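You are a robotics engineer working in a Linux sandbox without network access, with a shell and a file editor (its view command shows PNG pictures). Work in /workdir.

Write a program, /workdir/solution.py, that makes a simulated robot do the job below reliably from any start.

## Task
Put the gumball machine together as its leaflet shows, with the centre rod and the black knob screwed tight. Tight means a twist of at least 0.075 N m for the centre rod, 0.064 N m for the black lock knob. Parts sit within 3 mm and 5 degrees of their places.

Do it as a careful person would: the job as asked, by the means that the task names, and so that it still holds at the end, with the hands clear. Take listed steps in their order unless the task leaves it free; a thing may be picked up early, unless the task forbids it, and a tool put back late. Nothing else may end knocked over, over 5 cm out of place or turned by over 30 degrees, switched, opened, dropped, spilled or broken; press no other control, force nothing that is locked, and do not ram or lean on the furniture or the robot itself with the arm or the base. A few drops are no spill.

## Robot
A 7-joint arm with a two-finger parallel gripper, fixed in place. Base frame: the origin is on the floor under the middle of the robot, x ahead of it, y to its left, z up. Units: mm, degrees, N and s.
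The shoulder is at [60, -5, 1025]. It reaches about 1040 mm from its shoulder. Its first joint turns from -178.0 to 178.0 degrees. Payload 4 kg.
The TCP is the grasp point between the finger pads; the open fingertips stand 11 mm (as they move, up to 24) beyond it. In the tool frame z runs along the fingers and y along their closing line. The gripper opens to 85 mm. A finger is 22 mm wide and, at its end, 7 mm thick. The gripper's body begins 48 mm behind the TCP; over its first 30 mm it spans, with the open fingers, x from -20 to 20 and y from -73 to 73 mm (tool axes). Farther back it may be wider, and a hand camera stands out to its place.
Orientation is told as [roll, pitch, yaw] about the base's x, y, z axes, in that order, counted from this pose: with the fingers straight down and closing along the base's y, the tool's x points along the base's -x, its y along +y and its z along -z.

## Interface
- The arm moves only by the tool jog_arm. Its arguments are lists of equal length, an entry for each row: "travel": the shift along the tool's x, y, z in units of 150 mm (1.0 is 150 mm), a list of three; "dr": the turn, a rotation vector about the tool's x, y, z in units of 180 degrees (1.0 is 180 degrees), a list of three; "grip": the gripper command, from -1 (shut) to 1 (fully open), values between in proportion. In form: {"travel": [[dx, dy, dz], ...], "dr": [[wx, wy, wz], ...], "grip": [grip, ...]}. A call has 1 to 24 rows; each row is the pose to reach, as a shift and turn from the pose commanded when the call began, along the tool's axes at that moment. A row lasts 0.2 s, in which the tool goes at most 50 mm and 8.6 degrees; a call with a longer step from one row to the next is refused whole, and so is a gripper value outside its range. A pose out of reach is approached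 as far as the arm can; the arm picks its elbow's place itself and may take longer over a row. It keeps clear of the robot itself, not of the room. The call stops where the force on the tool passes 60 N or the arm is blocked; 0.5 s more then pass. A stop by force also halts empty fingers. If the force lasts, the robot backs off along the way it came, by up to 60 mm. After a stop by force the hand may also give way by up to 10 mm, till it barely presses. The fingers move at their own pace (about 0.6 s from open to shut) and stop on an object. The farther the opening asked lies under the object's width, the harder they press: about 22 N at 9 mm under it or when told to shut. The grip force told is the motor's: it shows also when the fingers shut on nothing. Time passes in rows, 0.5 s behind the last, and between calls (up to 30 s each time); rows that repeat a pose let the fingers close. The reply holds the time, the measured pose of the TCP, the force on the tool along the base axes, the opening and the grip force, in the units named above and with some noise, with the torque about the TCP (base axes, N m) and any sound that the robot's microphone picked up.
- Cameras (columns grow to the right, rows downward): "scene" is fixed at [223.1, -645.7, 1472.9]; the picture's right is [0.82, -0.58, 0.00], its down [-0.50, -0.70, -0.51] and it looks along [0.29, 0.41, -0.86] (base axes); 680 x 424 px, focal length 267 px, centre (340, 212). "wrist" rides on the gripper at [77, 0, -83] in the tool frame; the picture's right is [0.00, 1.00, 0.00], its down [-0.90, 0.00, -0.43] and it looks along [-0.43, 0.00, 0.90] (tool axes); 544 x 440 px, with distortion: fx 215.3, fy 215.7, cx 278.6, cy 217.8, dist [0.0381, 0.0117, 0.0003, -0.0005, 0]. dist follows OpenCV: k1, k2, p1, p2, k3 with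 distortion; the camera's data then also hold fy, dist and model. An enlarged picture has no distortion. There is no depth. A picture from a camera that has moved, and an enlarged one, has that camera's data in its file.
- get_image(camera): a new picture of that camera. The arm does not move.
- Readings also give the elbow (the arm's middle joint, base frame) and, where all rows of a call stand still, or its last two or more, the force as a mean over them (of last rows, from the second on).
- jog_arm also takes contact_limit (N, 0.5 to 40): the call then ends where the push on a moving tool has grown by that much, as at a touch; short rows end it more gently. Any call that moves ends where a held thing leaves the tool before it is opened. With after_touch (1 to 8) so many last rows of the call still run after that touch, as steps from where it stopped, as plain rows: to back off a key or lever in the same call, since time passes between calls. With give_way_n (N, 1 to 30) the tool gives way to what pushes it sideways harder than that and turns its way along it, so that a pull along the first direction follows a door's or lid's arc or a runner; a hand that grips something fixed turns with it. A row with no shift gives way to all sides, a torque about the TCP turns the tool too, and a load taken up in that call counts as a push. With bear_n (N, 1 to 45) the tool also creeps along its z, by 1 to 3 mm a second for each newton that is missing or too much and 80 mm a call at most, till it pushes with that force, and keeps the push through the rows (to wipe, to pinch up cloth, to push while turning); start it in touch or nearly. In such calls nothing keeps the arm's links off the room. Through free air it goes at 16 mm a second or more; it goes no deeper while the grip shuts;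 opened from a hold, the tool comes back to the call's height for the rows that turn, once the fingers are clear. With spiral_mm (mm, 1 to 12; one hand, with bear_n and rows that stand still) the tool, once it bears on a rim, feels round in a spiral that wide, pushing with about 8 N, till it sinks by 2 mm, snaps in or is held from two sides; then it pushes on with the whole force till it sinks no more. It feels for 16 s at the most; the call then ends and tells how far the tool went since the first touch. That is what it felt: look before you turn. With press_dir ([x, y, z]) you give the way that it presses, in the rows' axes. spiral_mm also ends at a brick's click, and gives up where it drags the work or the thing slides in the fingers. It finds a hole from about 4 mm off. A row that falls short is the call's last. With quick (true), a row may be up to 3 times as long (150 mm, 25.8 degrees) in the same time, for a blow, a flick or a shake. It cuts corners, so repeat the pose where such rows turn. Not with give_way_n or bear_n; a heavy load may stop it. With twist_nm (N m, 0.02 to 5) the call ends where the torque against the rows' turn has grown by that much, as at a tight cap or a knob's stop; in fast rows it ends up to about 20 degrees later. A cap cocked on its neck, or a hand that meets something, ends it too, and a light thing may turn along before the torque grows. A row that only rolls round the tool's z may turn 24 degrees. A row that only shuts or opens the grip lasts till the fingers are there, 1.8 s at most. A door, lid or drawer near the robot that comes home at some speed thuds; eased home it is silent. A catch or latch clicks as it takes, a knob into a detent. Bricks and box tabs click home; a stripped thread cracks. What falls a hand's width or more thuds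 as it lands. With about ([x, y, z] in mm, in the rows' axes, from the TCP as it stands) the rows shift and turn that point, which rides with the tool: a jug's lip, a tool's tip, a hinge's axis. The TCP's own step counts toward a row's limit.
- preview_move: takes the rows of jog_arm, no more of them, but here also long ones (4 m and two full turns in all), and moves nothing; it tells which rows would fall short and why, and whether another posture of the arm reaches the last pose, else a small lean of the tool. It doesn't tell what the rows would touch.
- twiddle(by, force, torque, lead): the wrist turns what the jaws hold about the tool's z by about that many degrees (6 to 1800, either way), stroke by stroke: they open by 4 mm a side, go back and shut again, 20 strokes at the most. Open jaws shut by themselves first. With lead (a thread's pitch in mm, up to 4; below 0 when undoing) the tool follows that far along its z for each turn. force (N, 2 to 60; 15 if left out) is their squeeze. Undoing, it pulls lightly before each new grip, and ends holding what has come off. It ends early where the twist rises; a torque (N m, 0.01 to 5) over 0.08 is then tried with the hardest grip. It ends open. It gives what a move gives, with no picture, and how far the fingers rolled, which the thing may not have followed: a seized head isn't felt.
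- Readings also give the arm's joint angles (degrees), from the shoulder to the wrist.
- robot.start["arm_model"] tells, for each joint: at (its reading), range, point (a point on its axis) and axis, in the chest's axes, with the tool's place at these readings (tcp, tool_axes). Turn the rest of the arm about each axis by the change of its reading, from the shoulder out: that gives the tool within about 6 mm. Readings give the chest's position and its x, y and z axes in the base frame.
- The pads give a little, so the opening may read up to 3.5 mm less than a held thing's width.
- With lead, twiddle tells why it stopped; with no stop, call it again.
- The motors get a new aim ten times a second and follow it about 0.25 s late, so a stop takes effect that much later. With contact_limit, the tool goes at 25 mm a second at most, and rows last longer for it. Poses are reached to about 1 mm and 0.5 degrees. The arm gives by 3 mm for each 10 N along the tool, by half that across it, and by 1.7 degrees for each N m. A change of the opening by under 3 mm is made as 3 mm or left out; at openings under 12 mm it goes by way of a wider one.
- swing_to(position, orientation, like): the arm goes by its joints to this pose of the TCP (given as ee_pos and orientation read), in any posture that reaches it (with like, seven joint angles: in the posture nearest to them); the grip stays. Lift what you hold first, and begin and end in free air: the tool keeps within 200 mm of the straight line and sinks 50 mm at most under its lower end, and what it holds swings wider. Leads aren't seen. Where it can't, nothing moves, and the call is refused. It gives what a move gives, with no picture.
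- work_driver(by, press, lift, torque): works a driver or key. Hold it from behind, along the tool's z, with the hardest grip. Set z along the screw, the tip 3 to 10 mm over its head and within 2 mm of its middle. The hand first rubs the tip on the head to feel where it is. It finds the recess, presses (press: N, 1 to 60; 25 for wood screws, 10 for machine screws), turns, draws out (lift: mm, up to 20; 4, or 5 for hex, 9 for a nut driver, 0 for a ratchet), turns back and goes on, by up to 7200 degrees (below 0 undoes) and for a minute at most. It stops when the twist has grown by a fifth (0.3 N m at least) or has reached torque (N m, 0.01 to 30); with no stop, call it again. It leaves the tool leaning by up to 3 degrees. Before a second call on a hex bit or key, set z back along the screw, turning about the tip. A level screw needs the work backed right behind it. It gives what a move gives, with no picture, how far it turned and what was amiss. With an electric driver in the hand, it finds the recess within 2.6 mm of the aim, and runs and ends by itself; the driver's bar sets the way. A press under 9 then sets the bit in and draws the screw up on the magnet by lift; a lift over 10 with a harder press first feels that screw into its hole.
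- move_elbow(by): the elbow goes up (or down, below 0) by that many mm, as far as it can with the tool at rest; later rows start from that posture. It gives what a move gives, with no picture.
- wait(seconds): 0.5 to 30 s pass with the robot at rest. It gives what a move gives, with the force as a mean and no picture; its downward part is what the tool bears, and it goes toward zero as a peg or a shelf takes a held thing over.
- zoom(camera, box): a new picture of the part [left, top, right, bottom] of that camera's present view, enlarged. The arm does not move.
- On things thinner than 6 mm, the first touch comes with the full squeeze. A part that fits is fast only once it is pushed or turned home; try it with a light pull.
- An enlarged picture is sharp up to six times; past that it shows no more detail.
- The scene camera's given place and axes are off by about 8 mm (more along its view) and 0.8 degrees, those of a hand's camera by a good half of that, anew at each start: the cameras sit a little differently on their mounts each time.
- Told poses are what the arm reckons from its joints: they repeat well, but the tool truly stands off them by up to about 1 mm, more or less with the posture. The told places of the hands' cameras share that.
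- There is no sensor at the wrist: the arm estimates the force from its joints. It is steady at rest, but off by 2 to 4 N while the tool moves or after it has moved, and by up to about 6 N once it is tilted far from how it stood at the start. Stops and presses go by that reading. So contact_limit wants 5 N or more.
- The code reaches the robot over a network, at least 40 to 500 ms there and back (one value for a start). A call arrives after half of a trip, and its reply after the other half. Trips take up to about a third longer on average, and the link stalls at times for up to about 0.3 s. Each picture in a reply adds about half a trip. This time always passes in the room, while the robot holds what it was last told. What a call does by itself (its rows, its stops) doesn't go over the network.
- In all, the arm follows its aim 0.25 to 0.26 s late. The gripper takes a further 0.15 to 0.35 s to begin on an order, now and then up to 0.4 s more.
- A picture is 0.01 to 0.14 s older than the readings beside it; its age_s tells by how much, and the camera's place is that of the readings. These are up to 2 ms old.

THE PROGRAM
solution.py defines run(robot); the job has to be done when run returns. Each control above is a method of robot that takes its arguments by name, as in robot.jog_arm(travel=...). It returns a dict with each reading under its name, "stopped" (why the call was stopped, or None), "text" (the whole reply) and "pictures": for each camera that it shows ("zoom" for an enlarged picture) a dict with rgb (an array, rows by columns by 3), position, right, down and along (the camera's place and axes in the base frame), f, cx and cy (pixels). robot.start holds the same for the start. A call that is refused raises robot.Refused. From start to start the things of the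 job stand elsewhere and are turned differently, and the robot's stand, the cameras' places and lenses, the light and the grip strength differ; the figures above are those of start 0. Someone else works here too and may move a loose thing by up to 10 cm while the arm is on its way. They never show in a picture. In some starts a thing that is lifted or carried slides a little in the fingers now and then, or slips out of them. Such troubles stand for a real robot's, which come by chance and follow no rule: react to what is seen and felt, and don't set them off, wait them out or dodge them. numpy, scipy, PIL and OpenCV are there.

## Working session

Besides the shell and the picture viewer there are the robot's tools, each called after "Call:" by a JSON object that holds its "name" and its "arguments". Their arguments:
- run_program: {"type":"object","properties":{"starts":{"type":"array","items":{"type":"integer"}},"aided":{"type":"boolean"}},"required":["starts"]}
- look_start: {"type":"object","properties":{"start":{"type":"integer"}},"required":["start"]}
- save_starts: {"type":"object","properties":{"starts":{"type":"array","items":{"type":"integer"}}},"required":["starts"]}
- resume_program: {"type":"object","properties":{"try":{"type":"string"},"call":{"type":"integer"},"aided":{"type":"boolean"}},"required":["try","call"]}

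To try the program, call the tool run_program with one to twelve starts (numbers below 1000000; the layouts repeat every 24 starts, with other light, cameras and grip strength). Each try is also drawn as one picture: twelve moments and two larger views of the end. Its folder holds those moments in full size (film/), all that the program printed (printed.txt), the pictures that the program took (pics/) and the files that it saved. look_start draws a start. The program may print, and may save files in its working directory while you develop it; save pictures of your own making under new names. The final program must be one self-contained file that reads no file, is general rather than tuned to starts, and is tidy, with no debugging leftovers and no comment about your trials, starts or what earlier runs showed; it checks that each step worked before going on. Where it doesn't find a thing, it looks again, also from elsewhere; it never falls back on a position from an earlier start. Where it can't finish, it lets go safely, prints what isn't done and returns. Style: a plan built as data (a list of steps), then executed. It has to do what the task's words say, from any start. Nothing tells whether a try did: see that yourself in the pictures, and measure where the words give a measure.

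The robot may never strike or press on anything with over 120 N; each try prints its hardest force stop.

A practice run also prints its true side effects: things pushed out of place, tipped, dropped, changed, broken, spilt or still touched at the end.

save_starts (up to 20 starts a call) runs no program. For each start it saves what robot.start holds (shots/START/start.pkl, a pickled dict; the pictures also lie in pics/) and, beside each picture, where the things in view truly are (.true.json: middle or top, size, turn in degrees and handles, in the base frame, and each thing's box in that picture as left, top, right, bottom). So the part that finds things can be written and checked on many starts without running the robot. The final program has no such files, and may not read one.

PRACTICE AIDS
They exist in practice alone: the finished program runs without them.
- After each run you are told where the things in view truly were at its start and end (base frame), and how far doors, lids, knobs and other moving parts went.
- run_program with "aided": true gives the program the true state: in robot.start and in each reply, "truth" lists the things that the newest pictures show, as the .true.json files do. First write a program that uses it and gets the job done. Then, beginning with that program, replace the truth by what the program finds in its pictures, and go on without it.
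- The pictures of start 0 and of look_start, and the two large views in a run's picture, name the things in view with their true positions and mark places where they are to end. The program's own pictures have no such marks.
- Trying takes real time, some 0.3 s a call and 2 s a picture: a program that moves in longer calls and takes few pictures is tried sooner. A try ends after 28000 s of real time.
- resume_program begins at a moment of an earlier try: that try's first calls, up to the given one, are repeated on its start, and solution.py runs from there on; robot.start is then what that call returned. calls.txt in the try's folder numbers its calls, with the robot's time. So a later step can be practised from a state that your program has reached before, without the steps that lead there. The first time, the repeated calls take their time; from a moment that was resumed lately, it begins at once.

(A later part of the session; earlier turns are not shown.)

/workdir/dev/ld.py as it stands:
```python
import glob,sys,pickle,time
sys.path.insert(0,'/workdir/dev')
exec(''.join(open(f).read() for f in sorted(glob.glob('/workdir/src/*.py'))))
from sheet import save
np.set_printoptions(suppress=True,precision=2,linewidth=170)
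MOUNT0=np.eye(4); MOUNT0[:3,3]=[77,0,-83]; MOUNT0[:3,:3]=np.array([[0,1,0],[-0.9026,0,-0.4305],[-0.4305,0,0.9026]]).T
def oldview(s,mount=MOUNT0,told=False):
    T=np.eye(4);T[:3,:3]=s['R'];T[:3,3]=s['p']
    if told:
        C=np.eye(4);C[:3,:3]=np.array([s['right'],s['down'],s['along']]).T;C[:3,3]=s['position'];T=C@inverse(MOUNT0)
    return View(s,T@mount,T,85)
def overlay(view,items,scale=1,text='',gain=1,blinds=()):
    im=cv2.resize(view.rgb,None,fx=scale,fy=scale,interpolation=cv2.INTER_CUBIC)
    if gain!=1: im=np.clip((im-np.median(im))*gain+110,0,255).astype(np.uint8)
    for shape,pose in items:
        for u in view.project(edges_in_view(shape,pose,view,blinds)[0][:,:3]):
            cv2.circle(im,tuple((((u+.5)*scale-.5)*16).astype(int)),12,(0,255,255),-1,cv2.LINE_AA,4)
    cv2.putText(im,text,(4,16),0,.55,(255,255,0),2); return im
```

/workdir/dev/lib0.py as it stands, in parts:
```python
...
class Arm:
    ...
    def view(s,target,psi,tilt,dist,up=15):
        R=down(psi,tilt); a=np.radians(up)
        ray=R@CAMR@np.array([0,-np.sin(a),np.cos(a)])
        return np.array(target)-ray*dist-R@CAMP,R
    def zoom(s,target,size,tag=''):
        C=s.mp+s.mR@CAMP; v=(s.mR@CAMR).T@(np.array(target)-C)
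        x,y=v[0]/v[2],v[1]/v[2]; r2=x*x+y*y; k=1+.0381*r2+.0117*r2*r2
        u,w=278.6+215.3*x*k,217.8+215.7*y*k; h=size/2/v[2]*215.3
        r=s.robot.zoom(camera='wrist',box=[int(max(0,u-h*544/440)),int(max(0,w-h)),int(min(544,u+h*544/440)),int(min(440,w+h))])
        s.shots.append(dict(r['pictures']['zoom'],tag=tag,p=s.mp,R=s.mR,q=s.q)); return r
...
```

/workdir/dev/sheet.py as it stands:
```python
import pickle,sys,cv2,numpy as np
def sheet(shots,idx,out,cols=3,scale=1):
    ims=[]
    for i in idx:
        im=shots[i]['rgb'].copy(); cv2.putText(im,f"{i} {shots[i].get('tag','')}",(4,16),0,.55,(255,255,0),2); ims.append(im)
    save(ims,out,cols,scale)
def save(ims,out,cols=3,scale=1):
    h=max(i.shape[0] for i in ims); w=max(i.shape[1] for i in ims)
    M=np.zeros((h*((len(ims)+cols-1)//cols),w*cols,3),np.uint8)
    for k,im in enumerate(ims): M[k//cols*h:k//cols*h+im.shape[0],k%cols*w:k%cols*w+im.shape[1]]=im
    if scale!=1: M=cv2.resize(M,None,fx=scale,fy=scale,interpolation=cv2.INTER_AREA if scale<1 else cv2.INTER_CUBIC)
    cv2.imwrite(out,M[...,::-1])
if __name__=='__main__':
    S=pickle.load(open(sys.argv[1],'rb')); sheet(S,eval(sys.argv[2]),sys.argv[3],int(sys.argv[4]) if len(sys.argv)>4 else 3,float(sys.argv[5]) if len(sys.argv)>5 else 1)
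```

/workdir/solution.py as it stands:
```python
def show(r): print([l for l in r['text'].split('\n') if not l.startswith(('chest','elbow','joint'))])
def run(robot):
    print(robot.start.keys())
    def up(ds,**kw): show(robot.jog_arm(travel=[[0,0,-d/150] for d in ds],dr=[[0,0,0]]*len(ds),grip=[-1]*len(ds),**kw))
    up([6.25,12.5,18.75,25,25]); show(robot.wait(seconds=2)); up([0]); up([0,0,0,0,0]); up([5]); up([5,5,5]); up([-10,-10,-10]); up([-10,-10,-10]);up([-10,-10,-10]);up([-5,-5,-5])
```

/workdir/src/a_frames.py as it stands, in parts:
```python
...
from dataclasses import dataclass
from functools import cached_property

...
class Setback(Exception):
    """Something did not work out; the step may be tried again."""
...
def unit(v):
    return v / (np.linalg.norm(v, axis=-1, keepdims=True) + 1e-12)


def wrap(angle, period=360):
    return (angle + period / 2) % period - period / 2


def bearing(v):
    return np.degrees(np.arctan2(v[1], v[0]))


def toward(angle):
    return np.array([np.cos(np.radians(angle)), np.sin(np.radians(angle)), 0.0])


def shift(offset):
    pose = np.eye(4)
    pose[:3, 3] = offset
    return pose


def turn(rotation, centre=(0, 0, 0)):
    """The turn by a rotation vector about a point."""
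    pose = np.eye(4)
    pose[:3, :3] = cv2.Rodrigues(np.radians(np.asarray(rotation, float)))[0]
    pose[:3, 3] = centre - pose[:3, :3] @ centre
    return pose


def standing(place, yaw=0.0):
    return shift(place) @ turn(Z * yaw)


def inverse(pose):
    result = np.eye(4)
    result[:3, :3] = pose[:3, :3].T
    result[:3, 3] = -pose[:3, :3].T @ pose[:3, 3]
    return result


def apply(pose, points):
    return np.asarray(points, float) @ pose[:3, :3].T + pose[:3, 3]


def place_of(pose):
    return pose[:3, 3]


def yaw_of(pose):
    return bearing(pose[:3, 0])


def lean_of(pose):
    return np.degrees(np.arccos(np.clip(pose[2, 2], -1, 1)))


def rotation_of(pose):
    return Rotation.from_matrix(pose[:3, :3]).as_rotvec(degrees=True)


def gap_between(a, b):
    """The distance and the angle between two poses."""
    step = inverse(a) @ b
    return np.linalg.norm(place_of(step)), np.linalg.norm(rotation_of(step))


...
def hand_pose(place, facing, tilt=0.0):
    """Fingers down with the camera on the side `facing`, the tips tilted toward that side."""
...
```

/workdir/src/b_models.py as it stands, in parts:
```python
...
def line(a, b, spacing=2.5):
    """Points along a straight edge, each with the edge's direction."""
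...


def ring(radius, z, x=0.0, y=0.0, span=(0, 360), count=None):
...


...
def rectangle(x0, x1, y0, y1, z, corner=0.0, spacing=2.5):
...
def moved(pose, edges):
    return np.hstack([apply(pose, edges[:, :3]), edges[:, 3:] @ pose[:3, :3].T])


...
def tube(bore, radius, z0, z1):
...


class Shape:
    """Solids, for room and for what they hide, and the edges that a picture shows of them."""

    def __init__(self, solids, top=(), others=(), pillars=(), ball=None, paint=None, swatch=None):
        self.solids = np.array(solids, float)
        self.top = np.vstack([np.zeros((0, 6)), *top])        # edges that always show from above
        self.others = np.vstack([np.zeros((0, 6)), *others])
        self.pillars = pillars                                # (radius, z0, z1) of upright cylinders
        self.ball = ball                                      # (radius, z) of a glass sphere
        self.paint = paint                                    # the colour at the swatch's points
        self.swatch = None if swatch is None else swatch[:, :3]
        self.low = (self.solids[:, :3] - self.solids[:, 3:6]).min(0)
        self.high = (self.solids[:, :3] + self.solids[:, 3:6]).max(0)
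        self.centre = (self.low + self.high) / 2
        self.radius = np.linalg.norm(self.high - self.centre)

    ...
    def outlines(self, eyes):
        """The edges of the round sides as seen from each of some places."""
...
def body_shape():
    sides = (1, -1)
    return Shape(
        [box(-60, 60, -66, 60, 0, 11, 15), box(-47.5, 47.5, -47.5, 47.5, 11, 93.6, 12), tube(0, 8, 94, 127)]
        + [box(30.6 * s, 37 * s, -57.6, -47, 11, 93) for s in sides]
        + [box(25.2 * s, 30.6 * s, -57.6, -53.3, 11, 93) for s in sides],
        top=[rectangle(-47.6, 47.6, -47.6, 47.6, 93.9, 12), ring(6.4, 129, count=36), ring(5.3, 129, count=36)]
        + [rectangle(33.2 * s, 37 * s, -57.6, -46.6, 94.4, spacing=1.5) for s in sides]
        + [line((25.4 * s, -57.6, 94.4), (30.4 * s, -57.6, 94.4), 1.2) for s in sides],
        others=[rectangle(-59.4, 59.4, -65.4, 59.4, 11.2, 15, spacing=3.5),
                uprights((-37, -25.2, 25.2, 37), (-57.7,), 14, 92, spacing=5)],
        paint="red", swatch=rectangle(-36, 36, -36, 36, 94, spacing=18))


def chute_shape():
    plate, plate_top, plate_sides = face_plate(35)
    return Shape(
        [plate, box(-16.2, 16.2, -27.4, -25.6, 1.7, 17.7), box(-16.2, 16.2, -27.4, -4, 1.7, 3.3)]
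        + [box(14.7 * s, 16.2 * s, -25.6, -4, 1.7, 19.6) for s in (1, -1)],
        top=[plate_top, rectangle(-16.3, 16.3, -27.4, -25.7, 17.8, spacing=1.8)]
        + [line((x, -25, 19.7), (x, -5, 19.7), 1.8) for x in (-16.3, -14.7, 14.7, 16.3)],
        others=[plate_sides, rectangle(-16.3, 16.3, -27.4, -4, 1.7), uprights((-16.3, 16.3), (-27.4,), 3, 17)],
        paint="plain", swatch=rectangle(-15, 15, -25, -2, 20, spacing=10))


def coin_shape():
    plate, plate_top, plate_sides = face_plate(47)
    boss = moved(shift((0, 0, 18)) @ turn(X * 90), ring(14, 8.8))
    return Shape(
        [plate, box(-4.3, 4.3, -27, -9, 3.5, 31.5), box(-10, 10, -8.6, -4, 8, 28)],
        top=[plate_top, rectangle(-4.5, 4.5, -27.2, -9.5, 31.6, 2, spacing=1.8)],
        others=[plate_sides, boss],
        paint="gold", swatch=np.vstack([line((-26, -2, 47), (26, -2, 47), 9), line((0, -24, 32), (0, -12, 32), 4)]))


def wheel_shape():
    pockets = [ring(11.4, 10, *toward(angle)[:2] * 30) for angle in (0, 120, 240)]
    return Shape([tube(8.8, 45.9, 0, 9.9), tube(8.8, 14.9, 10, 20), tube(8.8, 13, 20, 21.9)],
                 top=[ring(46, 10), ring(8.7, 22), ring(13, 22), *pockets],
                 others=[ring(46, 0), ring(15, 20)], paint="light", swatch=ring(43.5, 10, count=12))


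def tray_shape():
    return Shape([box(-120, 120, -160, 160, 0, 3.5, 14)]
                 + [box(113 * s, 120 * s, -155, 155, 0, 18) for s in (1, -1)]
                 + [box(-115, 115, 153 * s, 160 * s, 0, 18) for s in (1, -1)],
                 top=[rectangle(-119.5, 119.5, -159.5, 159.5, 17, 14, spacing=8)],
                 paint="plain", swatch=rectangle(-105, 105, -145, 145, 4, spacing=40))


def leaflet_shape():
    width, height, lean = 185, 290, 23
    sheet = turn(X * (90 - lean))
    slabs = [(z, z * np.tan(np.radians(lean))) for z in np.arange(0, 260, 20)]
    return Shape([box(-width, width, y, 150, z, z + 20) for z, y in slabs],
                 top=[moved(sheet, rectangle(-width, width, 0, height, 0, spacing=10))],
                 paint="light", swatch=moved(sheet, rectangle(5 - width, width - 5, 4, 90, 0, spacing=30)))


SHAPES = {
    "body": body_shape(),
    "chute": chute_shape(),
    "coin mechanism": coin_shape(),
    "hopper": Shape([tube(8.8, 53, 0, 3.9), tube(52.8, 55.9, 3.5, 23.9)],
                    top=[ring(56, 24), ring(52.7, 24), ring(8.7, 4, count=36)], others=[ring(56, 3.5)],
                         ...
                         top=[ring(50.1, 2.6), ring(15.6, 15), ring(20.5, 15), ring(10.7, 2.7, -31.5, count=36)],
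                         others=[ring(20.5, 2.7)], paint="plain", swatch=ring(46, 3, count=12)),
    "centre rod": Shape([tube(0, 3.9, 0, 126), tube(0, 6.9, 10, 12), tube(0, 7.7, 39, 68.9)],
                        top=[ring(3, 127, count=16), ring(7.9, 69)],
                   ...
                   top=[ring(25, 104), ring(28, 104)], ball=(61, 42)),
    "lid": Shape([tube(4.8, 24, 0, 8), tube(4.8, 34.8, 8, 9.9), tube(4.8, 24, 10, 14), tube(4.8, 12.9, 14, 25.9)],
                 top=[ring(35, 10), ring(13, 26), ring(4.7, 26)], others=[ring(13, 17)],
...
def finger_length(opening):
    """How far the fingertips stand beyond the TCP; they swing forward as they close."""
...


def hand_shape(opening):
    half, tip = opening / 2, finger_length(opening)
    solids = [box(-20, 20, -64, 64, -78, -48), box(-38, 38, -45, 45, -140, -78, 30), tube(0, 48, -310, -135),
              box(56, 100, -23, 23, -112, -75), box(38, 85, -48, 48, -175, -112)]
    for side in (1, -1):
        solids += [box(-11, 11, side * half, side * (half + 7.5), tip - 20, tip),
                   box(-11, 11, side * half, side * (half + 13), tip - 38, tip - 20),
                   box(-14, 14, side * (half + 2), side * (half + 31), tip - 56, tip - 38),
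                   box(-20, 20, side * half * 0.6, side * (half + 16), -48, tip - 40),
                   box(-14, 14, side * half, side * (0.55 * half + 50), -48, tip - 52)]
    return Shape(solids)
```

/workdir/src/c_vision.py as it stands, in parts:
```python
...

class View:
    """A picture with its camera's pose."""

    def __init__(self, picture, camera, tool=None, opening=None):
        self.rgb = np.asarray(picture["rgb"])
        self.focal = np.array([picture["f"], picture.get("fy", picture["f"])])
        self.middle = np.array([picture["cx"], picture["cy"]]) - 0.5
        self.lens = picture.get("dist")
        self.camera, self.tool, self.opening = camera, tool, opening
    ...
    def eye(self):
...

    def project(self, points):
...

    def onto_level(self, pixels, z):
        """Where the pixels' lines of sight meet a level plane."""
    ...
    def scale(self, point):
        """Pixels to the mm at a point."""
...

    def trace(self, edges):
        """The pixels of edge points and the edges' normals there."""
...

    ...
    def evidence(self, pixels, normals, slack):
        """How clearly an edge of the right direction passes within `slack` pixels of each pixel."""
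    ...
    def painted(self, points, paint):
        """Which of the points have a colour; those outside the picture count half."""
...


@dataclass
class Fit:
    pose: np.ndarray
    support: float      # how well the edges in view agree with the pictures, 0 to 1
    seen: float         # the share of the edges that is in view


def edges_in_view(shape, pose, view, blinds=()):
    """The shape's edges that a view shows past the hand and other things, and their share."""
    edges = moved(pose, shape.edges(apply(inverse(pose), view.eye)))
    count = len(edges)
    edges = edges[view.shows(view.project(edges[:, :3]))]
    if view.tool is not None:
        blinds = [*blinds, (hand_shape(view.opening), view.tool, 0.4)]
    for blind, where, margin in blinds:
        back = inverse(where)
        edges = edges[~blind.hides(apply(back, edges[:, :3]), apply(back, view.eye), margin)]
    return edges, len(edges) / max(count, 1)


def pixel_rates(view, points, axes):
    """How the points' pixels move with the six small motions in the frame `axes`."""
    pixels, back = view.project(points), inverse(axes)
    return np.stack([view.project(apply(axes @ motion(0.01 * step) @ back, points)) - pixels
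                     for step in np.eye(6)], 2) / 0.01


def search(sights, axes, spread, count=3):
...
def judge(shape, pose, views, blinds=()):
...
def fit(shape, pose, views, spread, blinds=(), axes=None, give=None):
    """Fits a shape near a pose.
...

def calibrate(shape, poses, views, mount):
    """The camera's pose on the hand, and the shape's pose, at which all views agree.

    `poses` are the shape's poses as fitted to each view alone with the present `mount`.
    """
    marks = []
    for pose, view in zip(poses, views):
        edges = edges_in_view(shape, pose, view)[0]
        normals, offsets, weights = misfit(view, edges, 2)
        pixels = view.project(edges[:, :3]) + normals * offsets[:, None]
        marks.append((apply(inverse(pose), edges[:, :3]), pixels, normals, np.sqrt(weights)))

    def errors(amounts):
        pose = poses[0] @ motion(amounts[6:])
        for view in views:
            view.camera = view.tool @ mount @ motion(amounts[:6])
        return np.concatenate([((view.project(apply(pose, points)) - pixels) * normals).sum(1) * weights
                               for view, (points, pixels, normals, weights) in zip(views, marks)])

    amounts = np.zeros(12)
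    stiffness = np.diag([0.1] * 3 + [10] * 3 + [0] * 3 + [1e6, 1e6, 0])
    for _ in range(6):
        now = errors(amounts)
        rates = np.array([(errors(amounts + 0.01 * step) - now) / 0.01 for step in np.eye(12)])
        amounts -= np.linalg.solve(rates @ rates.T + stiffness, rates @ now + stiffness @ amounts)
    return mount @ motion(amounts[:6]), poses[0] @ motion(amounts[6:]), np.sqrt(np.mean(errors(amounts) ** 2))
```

View /workdir/tmp/b.png

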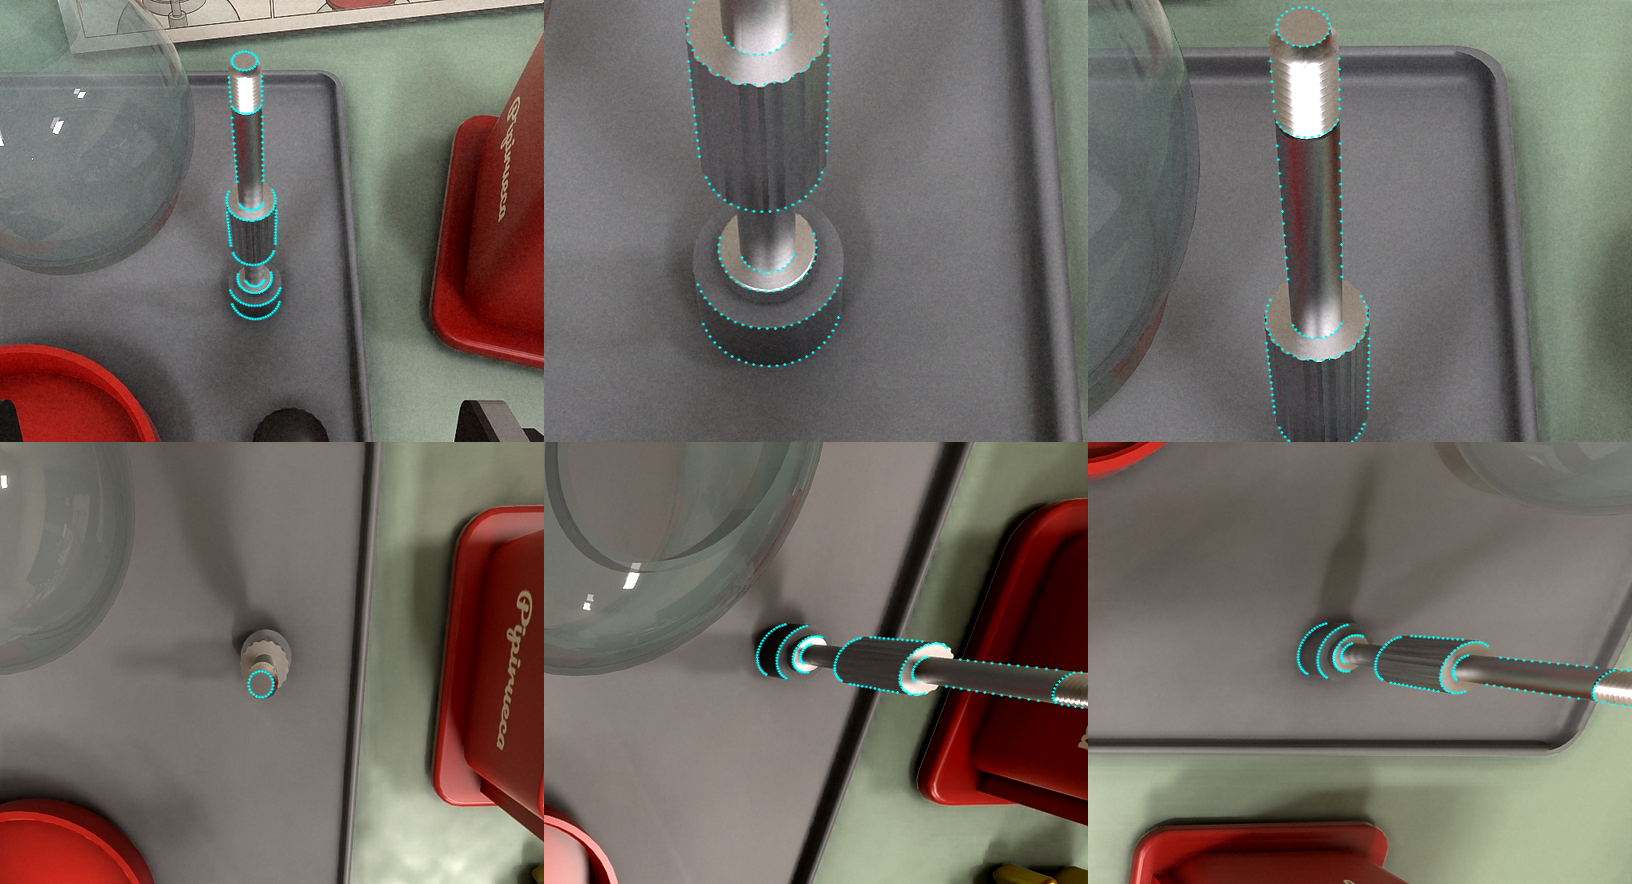

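```bash
cd /workdir; python3 - <<'E'
import re
s=open('src/b_models.py').read()
a=s.index('    "centre rod": Shape('); b=s.index('    "lid": Shape(')
s=s[:a]+'''    "centre rod": Shape([tube(0, 3.9, 0, 125), tube(0, 6.9, 10, 14), tube(0, 7.7, 40, 69.8)],
                        top=[ring(3, 126.8, count=16), ring(7.85, 69.9)],
                        others=[ring(7.85, 39.9), ring(7, 14.1), ring(4, 113.5, count=16), ring(4, 70, count=16)],
                        pillars=[(4, 72, 123), (8.15, 41, 69), (4, 15, 38), (4, 2, 9)],
                        paint="plain", swatch=line(Z * 42, Z * 66, 6)),
    "globe": Shape([tube(46, 49, 0, 10), tube(48, 57, 10, 24), tube(56, 61, 24, 62), tube(50, 58, 62, 76),
                    tube(38, 50, 76, 86), tube(27, 42, 86, 92), tube(26.4, 29, 92, 104)],
                   top=[ring(26.4, 103.8), ring(26.4, 91.7)], ball=(60.9, 44)),
'''+s[b:]
s=s.replace("def __init__(self, solids, top=(), others=(), pillars=(), ball=None, paint=None, swatch=None):",
"def __init__(self, solids, top=(), others=(), pillars=(), ball=None, paint=None, swatch=None, period=0):")
s=s.replace("        self.low = (self.solids","        self.period = period                                  # the turn after which it looks the same\n        self.low = (self.solids")
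s=s.replace('paint="red", swatch=rectangle(-36, 36, -36, 36, 94, spacing=18))','paint="red", swatch=rectangle(-36, 36, -36, 36, 94, spacing=18), period=360)')
s=s.replace('swatch=rectangle(-15, 15, -25, -2, 20, spacing=10))','swatch=rectangle(-15, 15, -25, -2, 20, spacing=10), period=360)')
s=s.replace('line((0, -24, 32), (0, -12, 32), 4)]))','line((0, -24, 32), (0, -12, 32), 4)]),\n        period=360)')
s=s.replace('swatch=ring(43.5, 10, count=12))','swatch=ring(43.5, 10, count=12), period=120)')
s=s.replace('spacing=40))','spacing=40), period=180)')
s=s.replace('0, spacing=30)))','0, spacing=30)), period=360)')
s=s.replace('swatch=ring(46, 3, count=12)),','swatch=ring(46, 3, count=12), period=360),')
open('src/b_models.py','w').write(s)
s=open('src/c_vision.py').read()
s=s.replace('''def calibrate(''','''def scan(shape, rest, view, count=4):
    """The likeliest poses in a view, with their scores, of a shape that lies like `rest` anywhere."""
    middle = apply(rest, shape.centre)
    grid = np.mgrid[2:view.size[0]:4, 2:view.size[1]:4].reshape(2, -1).T
    shifts = view.onto_level(grid, middle[2]) - middle
    shifts = shifts[np.linalg.norm((shifts + middle - SHOULDER)[:, :2], axis=1) < 1200]
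    found = []
    for yaw in np.arange(0, shape.period or 1, np.clip(400 / shape.radius, 3, 10)):
        pose, places = turn(Z * yaw, middle) @ rest, shifts
        colour = np.ones(len(places))
        if shape.paint:
            colour = view.painted(apply(pose, shape.swatch[::len(shape.swatch) // 8 + 1]) + places[:, None],
                                  shape.paint).mean(1)
        for samples, kept in ((24, 400), (120, 6)):
            places, colour = places[colour > 0.3], colour[colour > 0.3]
            edges = shape.outlines(apply(inverse(pose), view.eye - places))
            edges = np.concatenate([np.broadcast_to(shape.top, (len(places), *shape.top.shape)), edges], 1)
            edges = moved(pose, edges[:, np.linspace(0, edges.shape[1] - 1, samples).astype(int)])
            edges[..., :3] += places[:, None]
            scores = view.evidence(*view.trace(edges), 5).mean(1) * np.minimum(1, 0.3 + colour)
            best = np.argsort(-scores)[:kept * (1 if shape.period else 8)]
            places, colour, scores = places[best], colour[best], scores[best]
        found += [(score, shift(place) @ pose) for score, place in zip(scores, places)]
    return distinct(shape, found)[:count]


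def distinct(shape, found):
    """Scored poses, the best first, without those that repeat a better one."""
    kept = []
    for score, pose in sorted(found, key=lambda entry: -entry[0]):
        if all(np.linalg.norm(apply(pose, shape.centre) - apply(other, shape.centre)) > 12
               or abs(wrap(yaw_of(pose) - yaw_of(other), shape.period or 1)) > 25 for _, other in kept):
            kept.append((score, pose))
    return kept


def calibrate(''')
open('src/c_vision.py','w').write(s)
s=open('src/b_models.py').read()
s=s.replace("return np.hstack([apply(pose, edges[:, :3]), edges[:, 3:] @ pose[:3, :3].T])","return np.concatenate([apply(pose, edges[..., :3]), edges[..., 3:] @ pose[:3, :3].T], -1)")
open('src/b_models.py','w').write(s)
E
cat > src/d_arm.py <<'E'
SHOULDER = np.array([60.0, 0.0, 1025.0])
def camera_pose(picture):
    pose = shift(picture["position"])
    pose[:3, :3] = Rotation.from_matrix(np.array([picture[k] for k in ("right", "down", "along")]).T).as_matrix()
    return pose
E
cat >> dev/ld.py <<'E'
import json
def truth(n):
    T={}
    for f in glob.glob(f'/workdir/shots/{n}/pics/*true.json'):
        for t in json.load(open(f))['things']: T.setdefault(t['name'].split()[-1],t)
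    return T
E
cat > dev/t3.py <<'E'
exec(open('/workdir/dev/ld.py').read())
body=SHAPES['body']
for n in range(20):
    st=pickle.load(open(f'shots/{n}/start.pkl','rb')); T=truth(n); tb=T.get('body'); out=[]
    for cam in ('scene','wrist'):
        p=st['pictures'][cam]; v=View(p,camera_pose(p)); t=time.time()
        c=scan(body,shift(Z*740),v,3)
        F=[fit(body,q,[v],(10,10,15,0,0,6)) for s,q in c]
        out.append(cam+' '+' '.join(f"[{s:.2f} {f.support:.2f} {f.seen:.1f} e{np.linalg.norm(f.pose[:2,3]-tb['centre'][:2]):.0f} y{wrap(yaw_of(f.pose)-tb['yaw']):.0f}]" for (s,q),f in zip(c,F))+f' {time.time()-t:.1f}s')
    print(n,*out,flush=True)
E
python3 dev/t3.py
```

```text
0 scene [0.42 0.42 1.0 e15 y-180] [0.42 0.44 1.0 e15 y-90] [0.41 0.45 1.0 e16 y-1] 4.2s wrist [0.47 0.44 1.0 e7 y91] [0.45 0.49 1.0 e8 y1] [0.43 0.44 1.0 e7 y-180] 4.8s
1 scene [0.38 0.34 1.0 e6 y90] [0.38 0.42 1.0 e7 y0] [0.37 0.38 1.0 e6 y-180] 4.9s wrist [0.33 0.11 1.0 e235 y95] [0.27 0.16 1.0 e97 y-160] [0.25 0.18 1.0 e299 y92] 5.0s
2 scene [0.43 0.43 1.0 e9 y180] [0.43 0.47 1.0 e9 y-0] [0.40 0.42 1.0 e8 y89] 4.7s wrist [0.39 0.41 1.0 e4 y-178] [0.39 0.41 1.0 e8 y-91] [0.38 0.37 1.0 e3 y91] 5.5s
3 scene [0.46 0.51 1.0 e12 y1] [0.46 0.42 1.0 e9 y91] [0.45 0.48 1.0 e10 y-178] 4.7s wrist [0.29 0.31 1.0 e8 y-180] [0.28 0.35 1.0 e8 y-0] [0.28 0.30 1.0 e8 y91] 5.4s
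4 scene [0.35 0.31 1.0 e6 y90] [0.34 0.39 1.0 e6 y-1] [0.34 0.38 1.0 e4 y-91] 4.5s wrist [0.26 0.18 1.0 e342 y9] [0.26 0.25 1.0 e344 y99] [0.25 0.22 1.0 e347 y-82] 4.8s
5 scene [0.45 0.53 1.0 e14 y0] [0.45 0.44 1.0 e13 y-178] [0.44 0.40 1.0 e12 y90] 4.6s wrist [0.37 0.38 1.0 e3 y-179] [0.37 0.37 1.0 e4 y-89] [0.36 0.40 1.0 e2 y1] 5.1s
6 scene [0.41 0.45 1.0 e15 y-1] [0.40 0.40 1.0 e15 y-91] [0.40 0.44 1.0 e15 y179] 4.5s wrist [0.39 0.39 1.0 e21 y90] [0.39 0.42 1.0 e20 y0] [0.37 0.35 1.0 e9 y-90] 5.9s
7 scene [0.42 0.45 1.0 e11 y-0] [0.37 0.38 1.0 e10 y-179] [0.37 0.33 1.0 e11 y90] 5.0s wrist [0.33 0.34 1.0 e3 y177] [0.33 0.33 1.0 e6 y-91] [0.31 0.28 1.0 e2 y88] 5.1s
8 scene [0.47 0.49 1.0 e7 y-0] [0.45 0.45 1.0 e6 y-91] [0.45 0.46 1.0 e6 y180] 4.9s wrist [0.40 0.40 1.0 e4 y-179] [0.40 0.35 1.0 e4 y91] [0.40 0.39 1.0 e1 y1] 5.6s
9 scene [0.44 0.38 1.0 e6 y-89] [0.43 0.41 1.0 e5 y91] [0.43 0.40 1.0 e6 y-180] 5.0s wrist [0.44 0.43 1.0 e2 y-90] [0.42 0.47 1.0 e3 y0] [0.42 0.37 1.0 e2 y90] 5.6s
10 scene [0.42 0.45 1.0 e15 y-0] [0.38 0.34 1.0 e12 y90] [0.37 0.37 1.0 e17 y174] 4.6s wrist [0.39 0.40 1.0 e4 y-90] [0.38 0.42 1.0 e3 y0] [0.37 0.35 1.0 e4 y88] 5.4s
11 scene [0.55 0.53 1.0 e19 y93] [0.54 0.54 1.0 e30 y-2] [0.53 0.52 1.0 e36 y-179] 3.5s wrist [0.30 0.31 1.0 e6 y91] [0.29 0.34 1.0 e5 y179] [0.29 0.34 1.0 e3 y-1] 5.3s
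12 scene [0.42 0.44 1.0 e8 y180] [0.42 0.41 1.0 e8 y90] [0.42 0.46 1.0 e8 y-90] 4.5s wrist [0.32 0.36 1.0 e11 y0] [0.30 0.32 1.0 e12 y-89] [0.29 0.33 1.0 e11 y91] 5.1s
13 scene [0.51 0.48 1.0 e21 y-0] [0.48 0.50 1.0 e18 y90] [0.45 0.46 1.0 e19 y-90] 4.0s wrist [0.31 0.29 1.0 e292 y2] [0.30 0.28 1.0 e292 y-92] [0.27 0.30 1.0 e292 y73] 5.6s
14 scene [0.41 0.41 1.0 e14 y180] [0.38 0.35 1.0 e14 y-90] [0.38 0.46 1.0 e14 y1] 4.3s wrist [0.28 0.22 1.0 e280 y-100] [0.25 0.23 1.0 e284 y-2] [0.23 0.19 1.0 e278 y-69] 5.0s
15 scene [0.47 0.42 1.0 e4 y91] [0.45 0.48 1.0 e4 y-178] [0.44 0.49 1.0 e4 y-89] 3.9s wrist [0.36 0.47 0.8 e9 y1] [0.30 0.47 0.6 e9 y91] [0.30 0.31 0.8 e9 y-88] 4.6s
16 scene [0.55 0.46 1.0 e15 y91] [0.53 0.57 1.0 e19 y-0] [0.51 0.53 1.0 e13 y-180] 3.6s wrist [0.38 0.45 0.9 e3 y-1] [0.37 0.31 1.0 e9 y-91] [0.37 0.41 0.9 e3 y89] 4.4s
17 scene [0.45 0.45 1.0 e9 y-180] [0.42 0.49 1.0 e7 y0] [0.41 0.41 1.0 e7 y89] 4.7s wrist [0.42 0.46 1.0 e4 y1] [0.42 0.42 1.0 e8 y91] [0.41 0.39 1.0 e7 y-180] 5.2s
18 scene [0.53 0.53 1.0 e4 y0] [0.46 0.41 1.0 e6 y-180] [0.45 0.45 1.0 e4 y89] 4.9s wrist [0.32 0.29 1.0 e244 y-79] [0.32 0.28 1.0 e244 y102] [0.31 0.29 1.0 e244 y-1] 5.2s
19 scene [0.36 0.34 1.0 e15 y91] [0.35 0.41 1.0 e15 y1] [0.35 0.39 1.0 e18 y-89] 4.4s wrist [0.20 0.16 1.0 e320 y-3] [0.19 0.20 1.0 e308 y78] [0.19 0.17 1.0 e322 y160] 5.0s
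```

```bash
cd /workdir; python3 - <<'E'
import pickle,numpy as np
np.set_printoptions(suppress=True,precision=1,linewidth=170)
for n in range(20):
    st=pickle.load(open(f'shots/{n}/start.pkl','rb')); m=st['arm_model']
    P=np.array(m['point'])+st['chest position']
    print(n,st['chest position'],st['ee_pos'],st['orientation'],st['joint angles'],P[1], np.linalg.norm(P[3]-P[1]).round(1),np.linalg.norm(P[5]-P[3]).round(1),np.linalg.norm(np.array(m['tcp'])+st['chest position']-P[5]).round(1))
print(m); print(st.keys())
E
sed -n 1,30p runs/006_start6/calls.txt | cut -c1-200
```

```text
0 [-0.2, -0.0, 1024.8] [409.7, -179.8, 1100.8] [0.0, 0.0, 0.0] [1.7, 11.8, 37.1, 85.0, -7.1, 85.5, -144.6] [  60.    -5.4 1024.8] 420.8 314.5 309.5
1 [0.1, 0.1, 1024.8] [-104.4, -361.6, 1126.8] [0.0, 0.0, 0.0] [-99.0, 11.3, 20.1, 79.5, -3.9, 89.9, -61.2] [  54.8    0.9 1024.8] 420.8 314.5 309.5
2 [0.2, 0.0, 1024.7] [29.9, -458.9, 1034.9] [0.0, 0.0, 0.0] [-93.9, 21.4, 0.0, 81.8, 0.0, 76.7, -86.1] [  54.8    0.4 1024.7] 420.7 314.4 309.5
3 [0.1, -0.1, 1024.7] [292.8, -354.4, 1077.4] [0.0, 0.0, 0.0] [-54.0, 15.5, 3.9, 82.5, -1.0, 82.1, -122.1] [  55.7   -3.3 1024.7] 420.8 314.4 309.5
4 [0.1, -0.1, 1024.8] [498.1, -18.7, 1046.6] [0.0, -0.1, -0.2] [-45.4, 48.1, -93.6, 82.8, 48.5, 97.4, 138.3] [  56.3   -3.9 1024.8] 420.8 314.4 309.5
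5 [0.0, 0.1, 1025.0] [33.3, -420.4, 1065.5] [0.1, 0.0, 0.1] [-93.5, 15.5, 0.4, 84.6, -0.1, 80.0, -86.0] [  54.6    0.4 1025. ] 420.8 314.4 309.5
6 [0.1, 0.0, 1024.6] [-1.3, -460.4, 1050.9] [0.0, 0.0, 0.0] [-84.8, 21.9, 19.5, 79.1, -7.2, 80.2, -75.7] [  54.7   -0.5 1024.6] 420.8 314.4 309.5
7 [-0.0, 0.2, 1024.7] [85.5, -420.9, 1120.9] [0.0, 0.0, 0.0] [-69.7, 15.0, 23.8, 76.1, -6.0, 90.1, -87.3] [  55.    -1.7 1024.7] 420.8 314.4 309.5
8 [0.2, -0.1, 1024.9] [-19.7, -375.5, 1057.0] [0.0, 0.0, 0.0] [-101.8, 10.6, 0.5, 92.6, -0.1, 76.8, -77.7] [  54.9    1.  1024.9] 420.8 314.5 309.5
9 [-0.1, 0.1, 1024.6] [135.2, -439.4, 1032.7] [0.0, 0.0, 0.0] [-80.3, 19.6, 0.2, 84.9, 0.0, 75.4, -99.5] [  54.6   -0.8 1024.6] 420.8 314.4 309.5
10 [0.1, 0.2, 1024.9] [169.4, -335.9, 1114.3] [0.0, 0.0, 0.0] [-71.2, 5.4, 1.1, 88.3, -0.1, 86.4, -107.7] [  55.    -1.5 1024.9] 420.8 314.4 309.5
11 [0.1, 0.1, 1024.8] [258.6, -380.4, 1036.1] [0.0, 0.0, -0.1] [-62.1, 17.3, 0.7, 87.6, -0.2, 75.1, -117.2] [  55.3   -2.4 1024.8] 420.8 314.4 309.5
12 [0.1, -0.0, 1024.7] [185.3, -420.5, 1078.8] [0.1, 0.0, 0.0] [-57.4, 17.9, 23.0, 79.9, -6.9, 83.6, -99.8] [  55.6   -2.9 1024.7] 420.8 314.4 309.5
13 [-0.1, -0.0, 1024.7] [485.3, -244.5, 1052.3] [0.1, 0.1, 0.1] [-9.3, 27.1, 34.8, 73.6, -15.2, 83.8, -137.2] [  59.    -5.3 1024.7] 420.8 314.4 309.5
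14 [0.1, 0.2, 1024.9] [433.0, -121.3, 1090.9] [0.1, -0.1, 0.0] [10.9, 11.7, 37.0, 87.0, -7.2, 83.6, -153.8] [  61.1   -5.1 1024.9] 420.8 314.5 309.5
15 [-0.1, 0.1, 1024.7] [453.0, -79.9, 1121.9] [0.0, 0.0, 0.0] [14.7, 12.6, 34.6, 80.0, -7.2, 89.5, -160.6] [  61.3   -5.1 1024.7] 420.8 314.4 309.5
16 [-0.0, -0.1, 1024.8] [431.0, -159.4, 1128.3] [0.0, 0.0, 0.0] [-7.9, 12.3, 20.4, 77.9, -4.3, 90.5, -152.2] [  59.3   -5.4 1024.8] 420.8 314.4 309.5
17 [-0.1, 0.0, 1024.9] [205.0, -315.4, 1126.3] [0.1, 0.0, 0.1] [-64.6, 4.5, 1.0, 87.1, -0.1, 88.5, -114.3] [  55.    -2.3 1024.9] 420.8 314.5 309.5
18 [0.1, 0.1, 1024.9] [446.2, -278.9, 1092.3] [0.0, 0.0, 0.0] [-19.8, 23.4, 26.4, 70.1, -10.2, 88.8, -135.5] [  58.3   -5.  1024.9] 420.7 314.4 309.5
19 [-0.2, 0.1, 1024.9] [457.6, -47.8, 1068.4] [0.0, 0.0, -0.2] [120.2, -43.4, 80.1, 89.7, 43.0, 97.0, 142.5] [  64.4    2.8 1024.9] 420.8 314.4 309.5
{'at': [120.21, -43.42, 80.06, 89.67, 43.01, 96.99, 142.55], 'range': [[-175.0, 175.0], [-126.0, 126.0], [-175.0, 175.0], [2.0, 145.0], [-175.0, 175.0], [-117.0, 117.0], [-175.0, 175.0]], 'point': [[60.0, 0.0, -128.4], [64.6, 2.7, 0.0], [142.9, -119.0, 152.8], [212.4, -240.6, 309.9], [373.9, -112.0, 339.9], [457.4, -48.3, 352.9], [457.5, -48.0, 185.4]], 'axis': [[0.0, 0.0, 1.0], [-0.8642, -0.5032, 0.0], [-0.3459, 0.594, -0.7264], [-0.5093, 0.5314, 0.677], [-0.7901, -0.6006, -0.1229], [-0.6052, 0.7961, 0.0001], [-0.0009, -0.0008, 1.0]], 'slides': [False, False, False, False, False, False, False], 'tcp': [457.6, -47.9, 43.4], 'tool_axes': [[-1.0, 0.0037, -0.0009], [0.0037, 1.0, 0.0008], [0.0009, 0.0008, -1.0]]}
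dict_keys(['stopped', 'text', 'clock', 'ee_pos', 'orientation', 'force', 'torque', 'opening', 'gripper_force', 'joint angles', 'elbow', 'chest position', 'chest axes', 'pictures', 'arm_model'])
1 4.3 s jog_arm
2 8.3 s jog_arm
3 8.6 s zoom
4 12.5 s jog_arm
5 12.8 s zoom
6 16.8 s jog_arm
7 17.1 s zoom
8 18.4 s jog_arm
9 22.6 s jog_arm
10 24.6 s jog_arm
11 24.9 s zoom
12 25.3 s zoom
13 25.8 s zoom
14 27.6 s jog_arm
15 29.1 s jog_arm
16 31.1 s jog_arm
17 31.4 s zoom
18 31.9 s zoom
19 32.3 s zoom
20 34.1 s jog_arm
21 36.1 s jog_arm
22 37.7 s jog_arm
23 38.0 s zoom
24 39.3 s jog_arm
25 42.1 s jog_arm
26 44.1 s jog_arm
27 44.4 s get_image
28 44.9 s zoom
29 47.4 s jog_arm
30 47.7 s get_image
```

```bash
cd /workdir; python3 - <<'E'
s=open('src/a_frames.py').read()
s=s.replace("from functools import cached_property","from functools import cached_property, lru_cache")
s=s.replace('''def bearing(v):''','''def length(v):
    return np.linalg.norm(v, axis=-1)


def angle_between(a, b):
    return np.degrees(np.arccos(np.clip(unit(a) @ unit(b), -1, 1)))


def bearing(v):''')
s=s.replace("    return np.degrees(np.arccos(np.clip(pose[2, 2], -1, 1)))","    return angle_between(pose[:3, 2], Z)")
s=s.replace("return np.linalg.norm(place_of(step)), np.linalg.norm(rotation_of(step))","return length(place_of(step)), length(rotation_of(step))")
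open('src/a_frames.py','w').write(s)
s=open('src/b_models.py').read()
s=s.replace('''def hand_shape(opening):
    half, tip = opening / 2, finger_length(opening)''','''@lru_cache(maxsize=None)
def hand_shape(opening):
    half, tip = opening / 2, finger_length(opening)''')
s+='''

@dataclass
class Thing:
    shape: Shape
    pose: np.ndarray

    @property
    def middle(self):
        return apply(self.pose, self.shape.centre)

    def room_to(self, other, cap):
        """How far the other thing is away, up to a cap; below zero where they overlap."""
        if length(self.middle - other.middle) > self.shape.radius + other.shape.radius + cap:
            return cap
        room = cap
        for one, two in ((self, other), (other, self)):
            points = apply(inverse(two.pose) @ one.pose, one.shape.skin)
            points = points[((points > two.shape.low - cap) & (points < two.shape.high + cap)).all(1)]
            if len(points):
                room = min(room, two.shape.distance(points).min())
        return room

    @property
    def bottom(self):
        return apply(self.pose, self.shape.skin)[:, 2].min()
'''
open('src/b_models.py','w').write(s)
s=open('src/c_vision.py').read()
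s=s.replace("hand_shape(view.opening)","hand_shape(round(view.opening))")
s=s.replace('''class View:''','''def camera_pose(picture):
    pose = shift(picture["position"])
    axes = np.transpose([picture["right"], picture["down"], picture["along"]])
    pose[:3, :3] = Rotation.from_matrix(axes).as_matrix()
    return pose


class View:''')
open('src/c_vision.py','w').write(s)
E
cat > src/d_arm.py <<'E'
# ------------------------------------------------------------------------------------- arm

SHOULDER = np.array([60.0, 0.0, 1025.0])
UPPER_ARM, FOREARM, HAND = 420.8, 314.4, 309.5
LONGEST_REACH, STEEPEST_NOD, WIDEST_ROLL = 724, 110, 162
WIDEST_OPENING = 85.2


def wrist_of(pose):
    return place_of(pose) - pose[:3, 2] * HAND - SHOULDER


def facing_of(pose):
    """The side of the hand on which the camera is."""
    return bearing(pose[:3, 0] + np.cross(Z, pose[:3, 1]))


def roll_of(pose):
    return wrap(facing_of(pose) - bearing(wrist_of(pose)))


def posture_for(pose):
    """Roughly the joints' angles at a pose, with the elbow up."""
    def corner(a, b, opposite):
        return np.degrees(np.arccos(np.clip((a * a + b * b - opposite ** 2) / (2 * a * b), -1, 1)))

    wrist = wrist_of(pose)
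    lift = angle_between(wrist, Z) - corner(UPPER_ARM, length(wrist), FOREARM)
    bend = 180 - corner(UPPER_ARM, FOREARM, length(wrist))
    forearm = toward(bearing(wrist)) * np.sin(np.radians(lift + bend)) + Z * np.cos(np.radians(lift + bend))
    return [bearing(wrist), lift, 0, bend, 0, angle_between(forearm, pose[:3, 2]), roll_of(pose)]


def reachable(pose, slack=0.0):
    *_, nod, roll = posture_for(pose)
    return (330 - slack < length(wrist_of(pose)) < LONGEST_REACH + slack
            and nod < STEEPEST_NOD + slack and abs(roll) < WIDEST_ROLL + slack)


def drawn_in(pose):
    """The pose, drawn toward the robot as far as the arm's length calls for."""
    wrist = wrist_of(pose)
    allowed = np.sqrt(max((LONGEST_REACH - 4) ** 2 - wrist[2] ** 2, 0))
    return shift(toward(bearing(wrist)) * min(0, allowed - length(wrist[:2]))) @ pose


def path(start, goal, stride, twist):
    """Poses on the straight way to a goal, rolling the way round that the last joint allows."""
    spin = roll_of(goal) - roll_of(start) + wrap(bearing(wrist_of(goal)) - bearing(wrist_of(start)))
    swing = rotation_of(inverse(start) @ turn(Z * -spin) @ goal)
    way = place_of(goal) - place_of(start)
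    count = int(max(length(way) / stride, (abs(spin) + length(swing)) / twist)) + 1
    return [shift(way * share) @ turn(Z * spin * share, place_of(start)) @ start @ turn(swing * share)
            for share in np.arange(1, count + 1) / count]


class Arm:
    """The robot's controls, in terms of poses."""

    def __init__(self, robot):
        self.robot = robot
        self.grip = 1.0
        self.read(robot.start)
        self.lens = robot.start["pictures"]["wrist"]
        self.mount = inverse(self.pose) @ camera_pose(self.lens)

    def read(self, reply):
        self.pose = shift(reply["ee_pos"])
        self.pose[:3, :3] = Rotation.from_euler("xyz", reply["orientation"], degrees=True).as_matrix() * (-1, 1, -1)
        self.opening = reply["opening"]
        self.force = np.array(reply["force"])
        self.joints = np.array(reply["joint angles"])
        return reply

    def jog(self, start, poses, **options):
        """Runs rows to poses reckoned from `start`; tells why they stopped, if they did."""
        steps = [inverse(start) @ pose for pose in poses]
        reply = self.read(self.robot.jog_arm(travel=[(place_of(step) / 150).tolist() for step in steps],
                                             dr=[(rotation_of(step) / 180).tolist() for step in steps],
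                                             grip=[self.grip] * len(steps), **options))
        return reply["stopped"] or ("out of reach" if "out of reach" in reply["text"] else None)

    def follow(self, poses, **options):
        start = self.pose
        for part in np.array_split(poses, len(poses) // 23 + 1):
            stop = self.jog(start, [*part, part[-1]], **options)
            if stop:
                return stop
            start = part[-1]
        return None

    def move(self, *goals, stride=35):
        poses = [self.pose]
        for goal in goals:
            poses += path(poses[-1], goal, stride, 8)
        stop = self.follow(poses[1:])
        if stop:
            raise Setback(f"the arm stopped on its way ({stop})")

    def trim(self, goal):
        """Takes up what is left of the way to a goal."""
        for _ in range(3):
            distance, angle = gap_between(self.pose, goal)
            if distance < 0.3 and angle < 0.25:
                return
            self.move(goal, stride=10)

    def feel(self, goal, limit=7, stride=5):
        """Moves toward a goal until something is touched; tells whether something was."""
        return self.follow(path(self.pose, goal, stride, 3), contact_limit=limit) is not None

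    def set_opening(self, opening):
        """Takes effect with the next move."""
        self.grip = float(np.clip(2 * opening / WIDEST_OPENING - 1, -1, 1))

    def open_to(self, opening):
        self.set_opening(opening)
        self.jog(self.pose, [self.pose] * 2)

    def swing(self, goal):
        """Goes to a pose in the elbow-up posture, whatever posture the arm is in."""
        angles = Rotation.from_matrix(goal[:3, :3] * (-1, 1, -1)).as_euler("xyz", degrees=True)
        self.read(self.robot.swing_to(position=place_of(goal).tolist(), orientation=angles.tolist(),
                                      like=[float(angle) for angle in posture_for(goal)]))

    def view(self, point=None, width=None):
        """A picture by the hand camera, enlarged so that it spans `width` at a point."""
        camera = self.pose @ self.mount
        if point is None:
            picture = self.robot.get_image(camera="wrist")["pictures"]["wrist"]
        else:
            whole = View(self.lens, camera)
            half = whole.size / 2 * np.clip(width * whole.scale(point) / whole.size[1], 0.15, 1)
            middle = np.clip(whole.project(point), half, whole.size - half)
            frame = np.rint([*(middle - half), *(middle + half)]).astype(int).tolist()
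            picture = self.robot.zoom(camera="wrist", box=frame)["pictures"]["zoom"]
        return View(picture, camera, self.pose, self.opening)

    def vantage(self, point, distance, facing, tilt):
        """The hand's pose from which the camera sees a point clear of the fingers."""
        pose = hand_pose(point, facing, tilt)
        sight = (pose @ self.mount @ turn(X * 14))[:3, 2]
        return drawn_in(shift(-sight * distance) @ pose @ shift(-place_of(self.mount)))


E
cat > src/e_room.py <<'E'
# ------------------------------------------------------------------------------------ room

class Room:
    """What is known to stand on the table, and the ways past it."""

    def __init__(self):
        self.table = 740.0      # a common height, until the camera has measured it
        self.things = {}

    def others(self, *names):
        return [thing for name, thing in self.things.items() if name not in names]

    def clearance(self, movers, pose, obstacles, cap):
        """The least room that things riding with a pose have to the obstacles and the table."""
        movers = [Thing(mover.shape, pose @ mover.pose) for mover in movers]
        return min([cap] + [mover.bottom - self.table for mover in movers]
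                   + [mover.room_to(thing, cap) for mover in movers for thing in obstacles])

    def route(self, start, goal, movers, obstacles):
        """Poses that lead to a goal clear of the obstacles, as low as will do."""
        margin = min(self.clearance(movers, end, obstacles, 16) for end in (start, goal)) - 1.5

        def free(*stops):
            return all(reachable(pose, 6) and self.clearance(movers, pose, obstacles, 16) > margin
                       for a, b in zip(stops, stops[1:]) for pose in path(a, b, 12, 8))

        def raised(pose, level, inward):
            rise = Z * max(level - pose[2, 3], 0)
            return drawn_in(shift(rise - toward(bearing(wrist_of(pose))) * inward) @ pose)

        if free(start, goal):
            return [goal]
        lowest = min(start[2, 3], goal[2, 3])
        for inward in (0, 70, 150):
            for level in np.arange(lowest + 25, self.table + 420, 25):
                vias = [raised(end, level, inward) for end in (start, goal)]
                if free(*vias) and free(start, vias[0]) and free(vias[1], goal):
                    return [*vias, goal]
        return None


E
cat > src/f_job.py <<'E'
# ------------------------------------------------------------------------------------- job

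class Job:
    def __init__(self, robot):
        self.robot = robot
        self.arm = Arm(robot)
        self.room = Room()
        self.load = None

    def movers(self):
        hand = Thing(hand_shape(round(self.arm.opening)), np.eye(4))
        return [hand] if self.load is None else [hand, self.load]

    def travel(self, *goals):
        """Goes to the first of some poses that can be reached without touching anything."""
        movers, obstacles = self.movers(), self.room.others()
        for goal in goals:
            if reachable(goal) and self.room.clearance(movers, goal, obstacles, 16) > 3:
                route = self.room.route(self.arm.pose, goal, movers, obstacles)
                if route:
                    return self.arm.move(*route, stride=40 if self.load is None else 25)
        raise Setback("no free way was found")

    def look(self, point, width, distance, aside=0, tilt=8):
        """Takes the camera over a point and pictures its surroundings."""
        outward = bearing(point - SHOULDER)
        self.travel(*(self.arm.vantage(point, distance + farther, outward + aside, tilt)
                      for farther in (0, 30, 60, 100, 150)))
        return self.arm.view(point, width)

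    def find_body(self):
        shape, arm = SHAPES["body"], self.arm
        scene = self.robot.start["pictures"]["scene"]
        guess = scan(shape, shift(Z * self.room.table), View(scene, camera_pose(scene)))[0][1]
        outward = bearing(place_of(guess) - SHOULDER)
        arm.swing(hand_pose(SHOULDER + toward(outward) * 450 + Z * 50, outward))
        print(arm.joints, posture_for(arm.pose))
        view = self.look(apply(guess, Z * 94), 330, 300)
        found = max((fit(shape, pose, [view], (10, 10, 30, 0, 0, 6)) for _, pose in scan(shape, guess, view)),
                    key=lambda found: found.support)
        print(found)
        self.room.things["body"] = Thing(shape, found.pose)

    def calibrate(self):
        body, arm = self.room.things["body"], self.arm
        views = [self.look(apply(body.pose, Z * 100), 150, distance, aside, tilt) for distance, aside, tilt in
                 ((200, 0, 0), (200, -95, 0), (210, -50, 32), (210, 0, -18), (210, 50, 32), (200, 95, 0))]
        poses = [fit(body.shape, body.pose, [view], (12, 12, 12, 0, 0, 4), give=(0, 0, 0, 1, 1, 0)).pose for view in views]
        scores = [sum(judge(body.shape, pose @ turn(Z * yaw), [view]).support for pose, view in zip(poses, views)) for yaw in (0, 90, 180, 270)]
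        print(np.round(scores, 2))
        poses = [pose @ turn(Z * 90 * np.argmax(scores)) for pose in poses]
        poses[0] = standing(place_of(poses[0]), yaw_of(poses[0]))
        for _ in range(2):
            arm.mount, body.pose, error = calibrate(body.shape, poses, views, arm.mount)
            fits = [fit(body.shape, body.pose, [view], (1.5, 1.5, 1.5, 0, 0, 1)) for view in views]
            poses = [found.pose for found in fits]
            print(place_of(arm.mount), place_of(body.pose), yaw_of(body.pose), error, [round(f.support, 2) for f in fits])
        self.room.table = body.pose[2, 3]

    def survey(self):
        centre = place_of(self.room.things["body"].pose)
        outward = bearing(centre - SHOULDER)
        self.look(centre, 2000, 400)
        for aside, out in ((240, 70), (240, -110), (0, -130), (-240, -110), (-240, 70), (0, 110)):
            self.look(centre + toward(outward + 90) * aside + toward(outward) * out, 320, 330)
            self.arm.view()


def run(robot):
    job = Job(robot)
    job.find_body()
    job.calibrate()
    job.survey()
E
cat > dev/tail.py <<'E'


import pickle, time, traceback
np.set_printoptions(suppress=True, precision=2, linewidth=170)
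_VIEWS = []
_view = Arm.view
def view(self, *a, **k):
    v = _view(self, *a, **k)
    _VIEWS.append(dict(picture=dict(rgb=v.rgb, f=v.focal[0], fy=v.focal[1], cx=v.middle[0]+.5, cy=v.middle[1]+.5, dist=v.lens), tool=v.tool, opening=v.opening, mount=self.mount, joints=self.joints))
    _STATE['mount'] = self.mount
    return v
Arm.view = view
_STATE = {}
_run = run
def run(robot):
    t = time.time()
    try:
        _run(robot)
    except Exception:
        traceback.print_exc(file=__import__('sys').stdout)
    pickle.dump(dict(views=_VIEWS, **_STATE), open('views.pkl', 'wb'))
    print('real', round(time.time() - t), 'cpu', round(time.process_time()))
E
cat > mk.sh <<'E'
#!/bin/sh
cd /workdir; cat src/*.py "$@" > solution.py; python3 -m py_compile solution.py; wc -l solution.py
E
chmod +x mk.sh; ./mk.sh dev/tail.py
```

```text
963 solution.py
```

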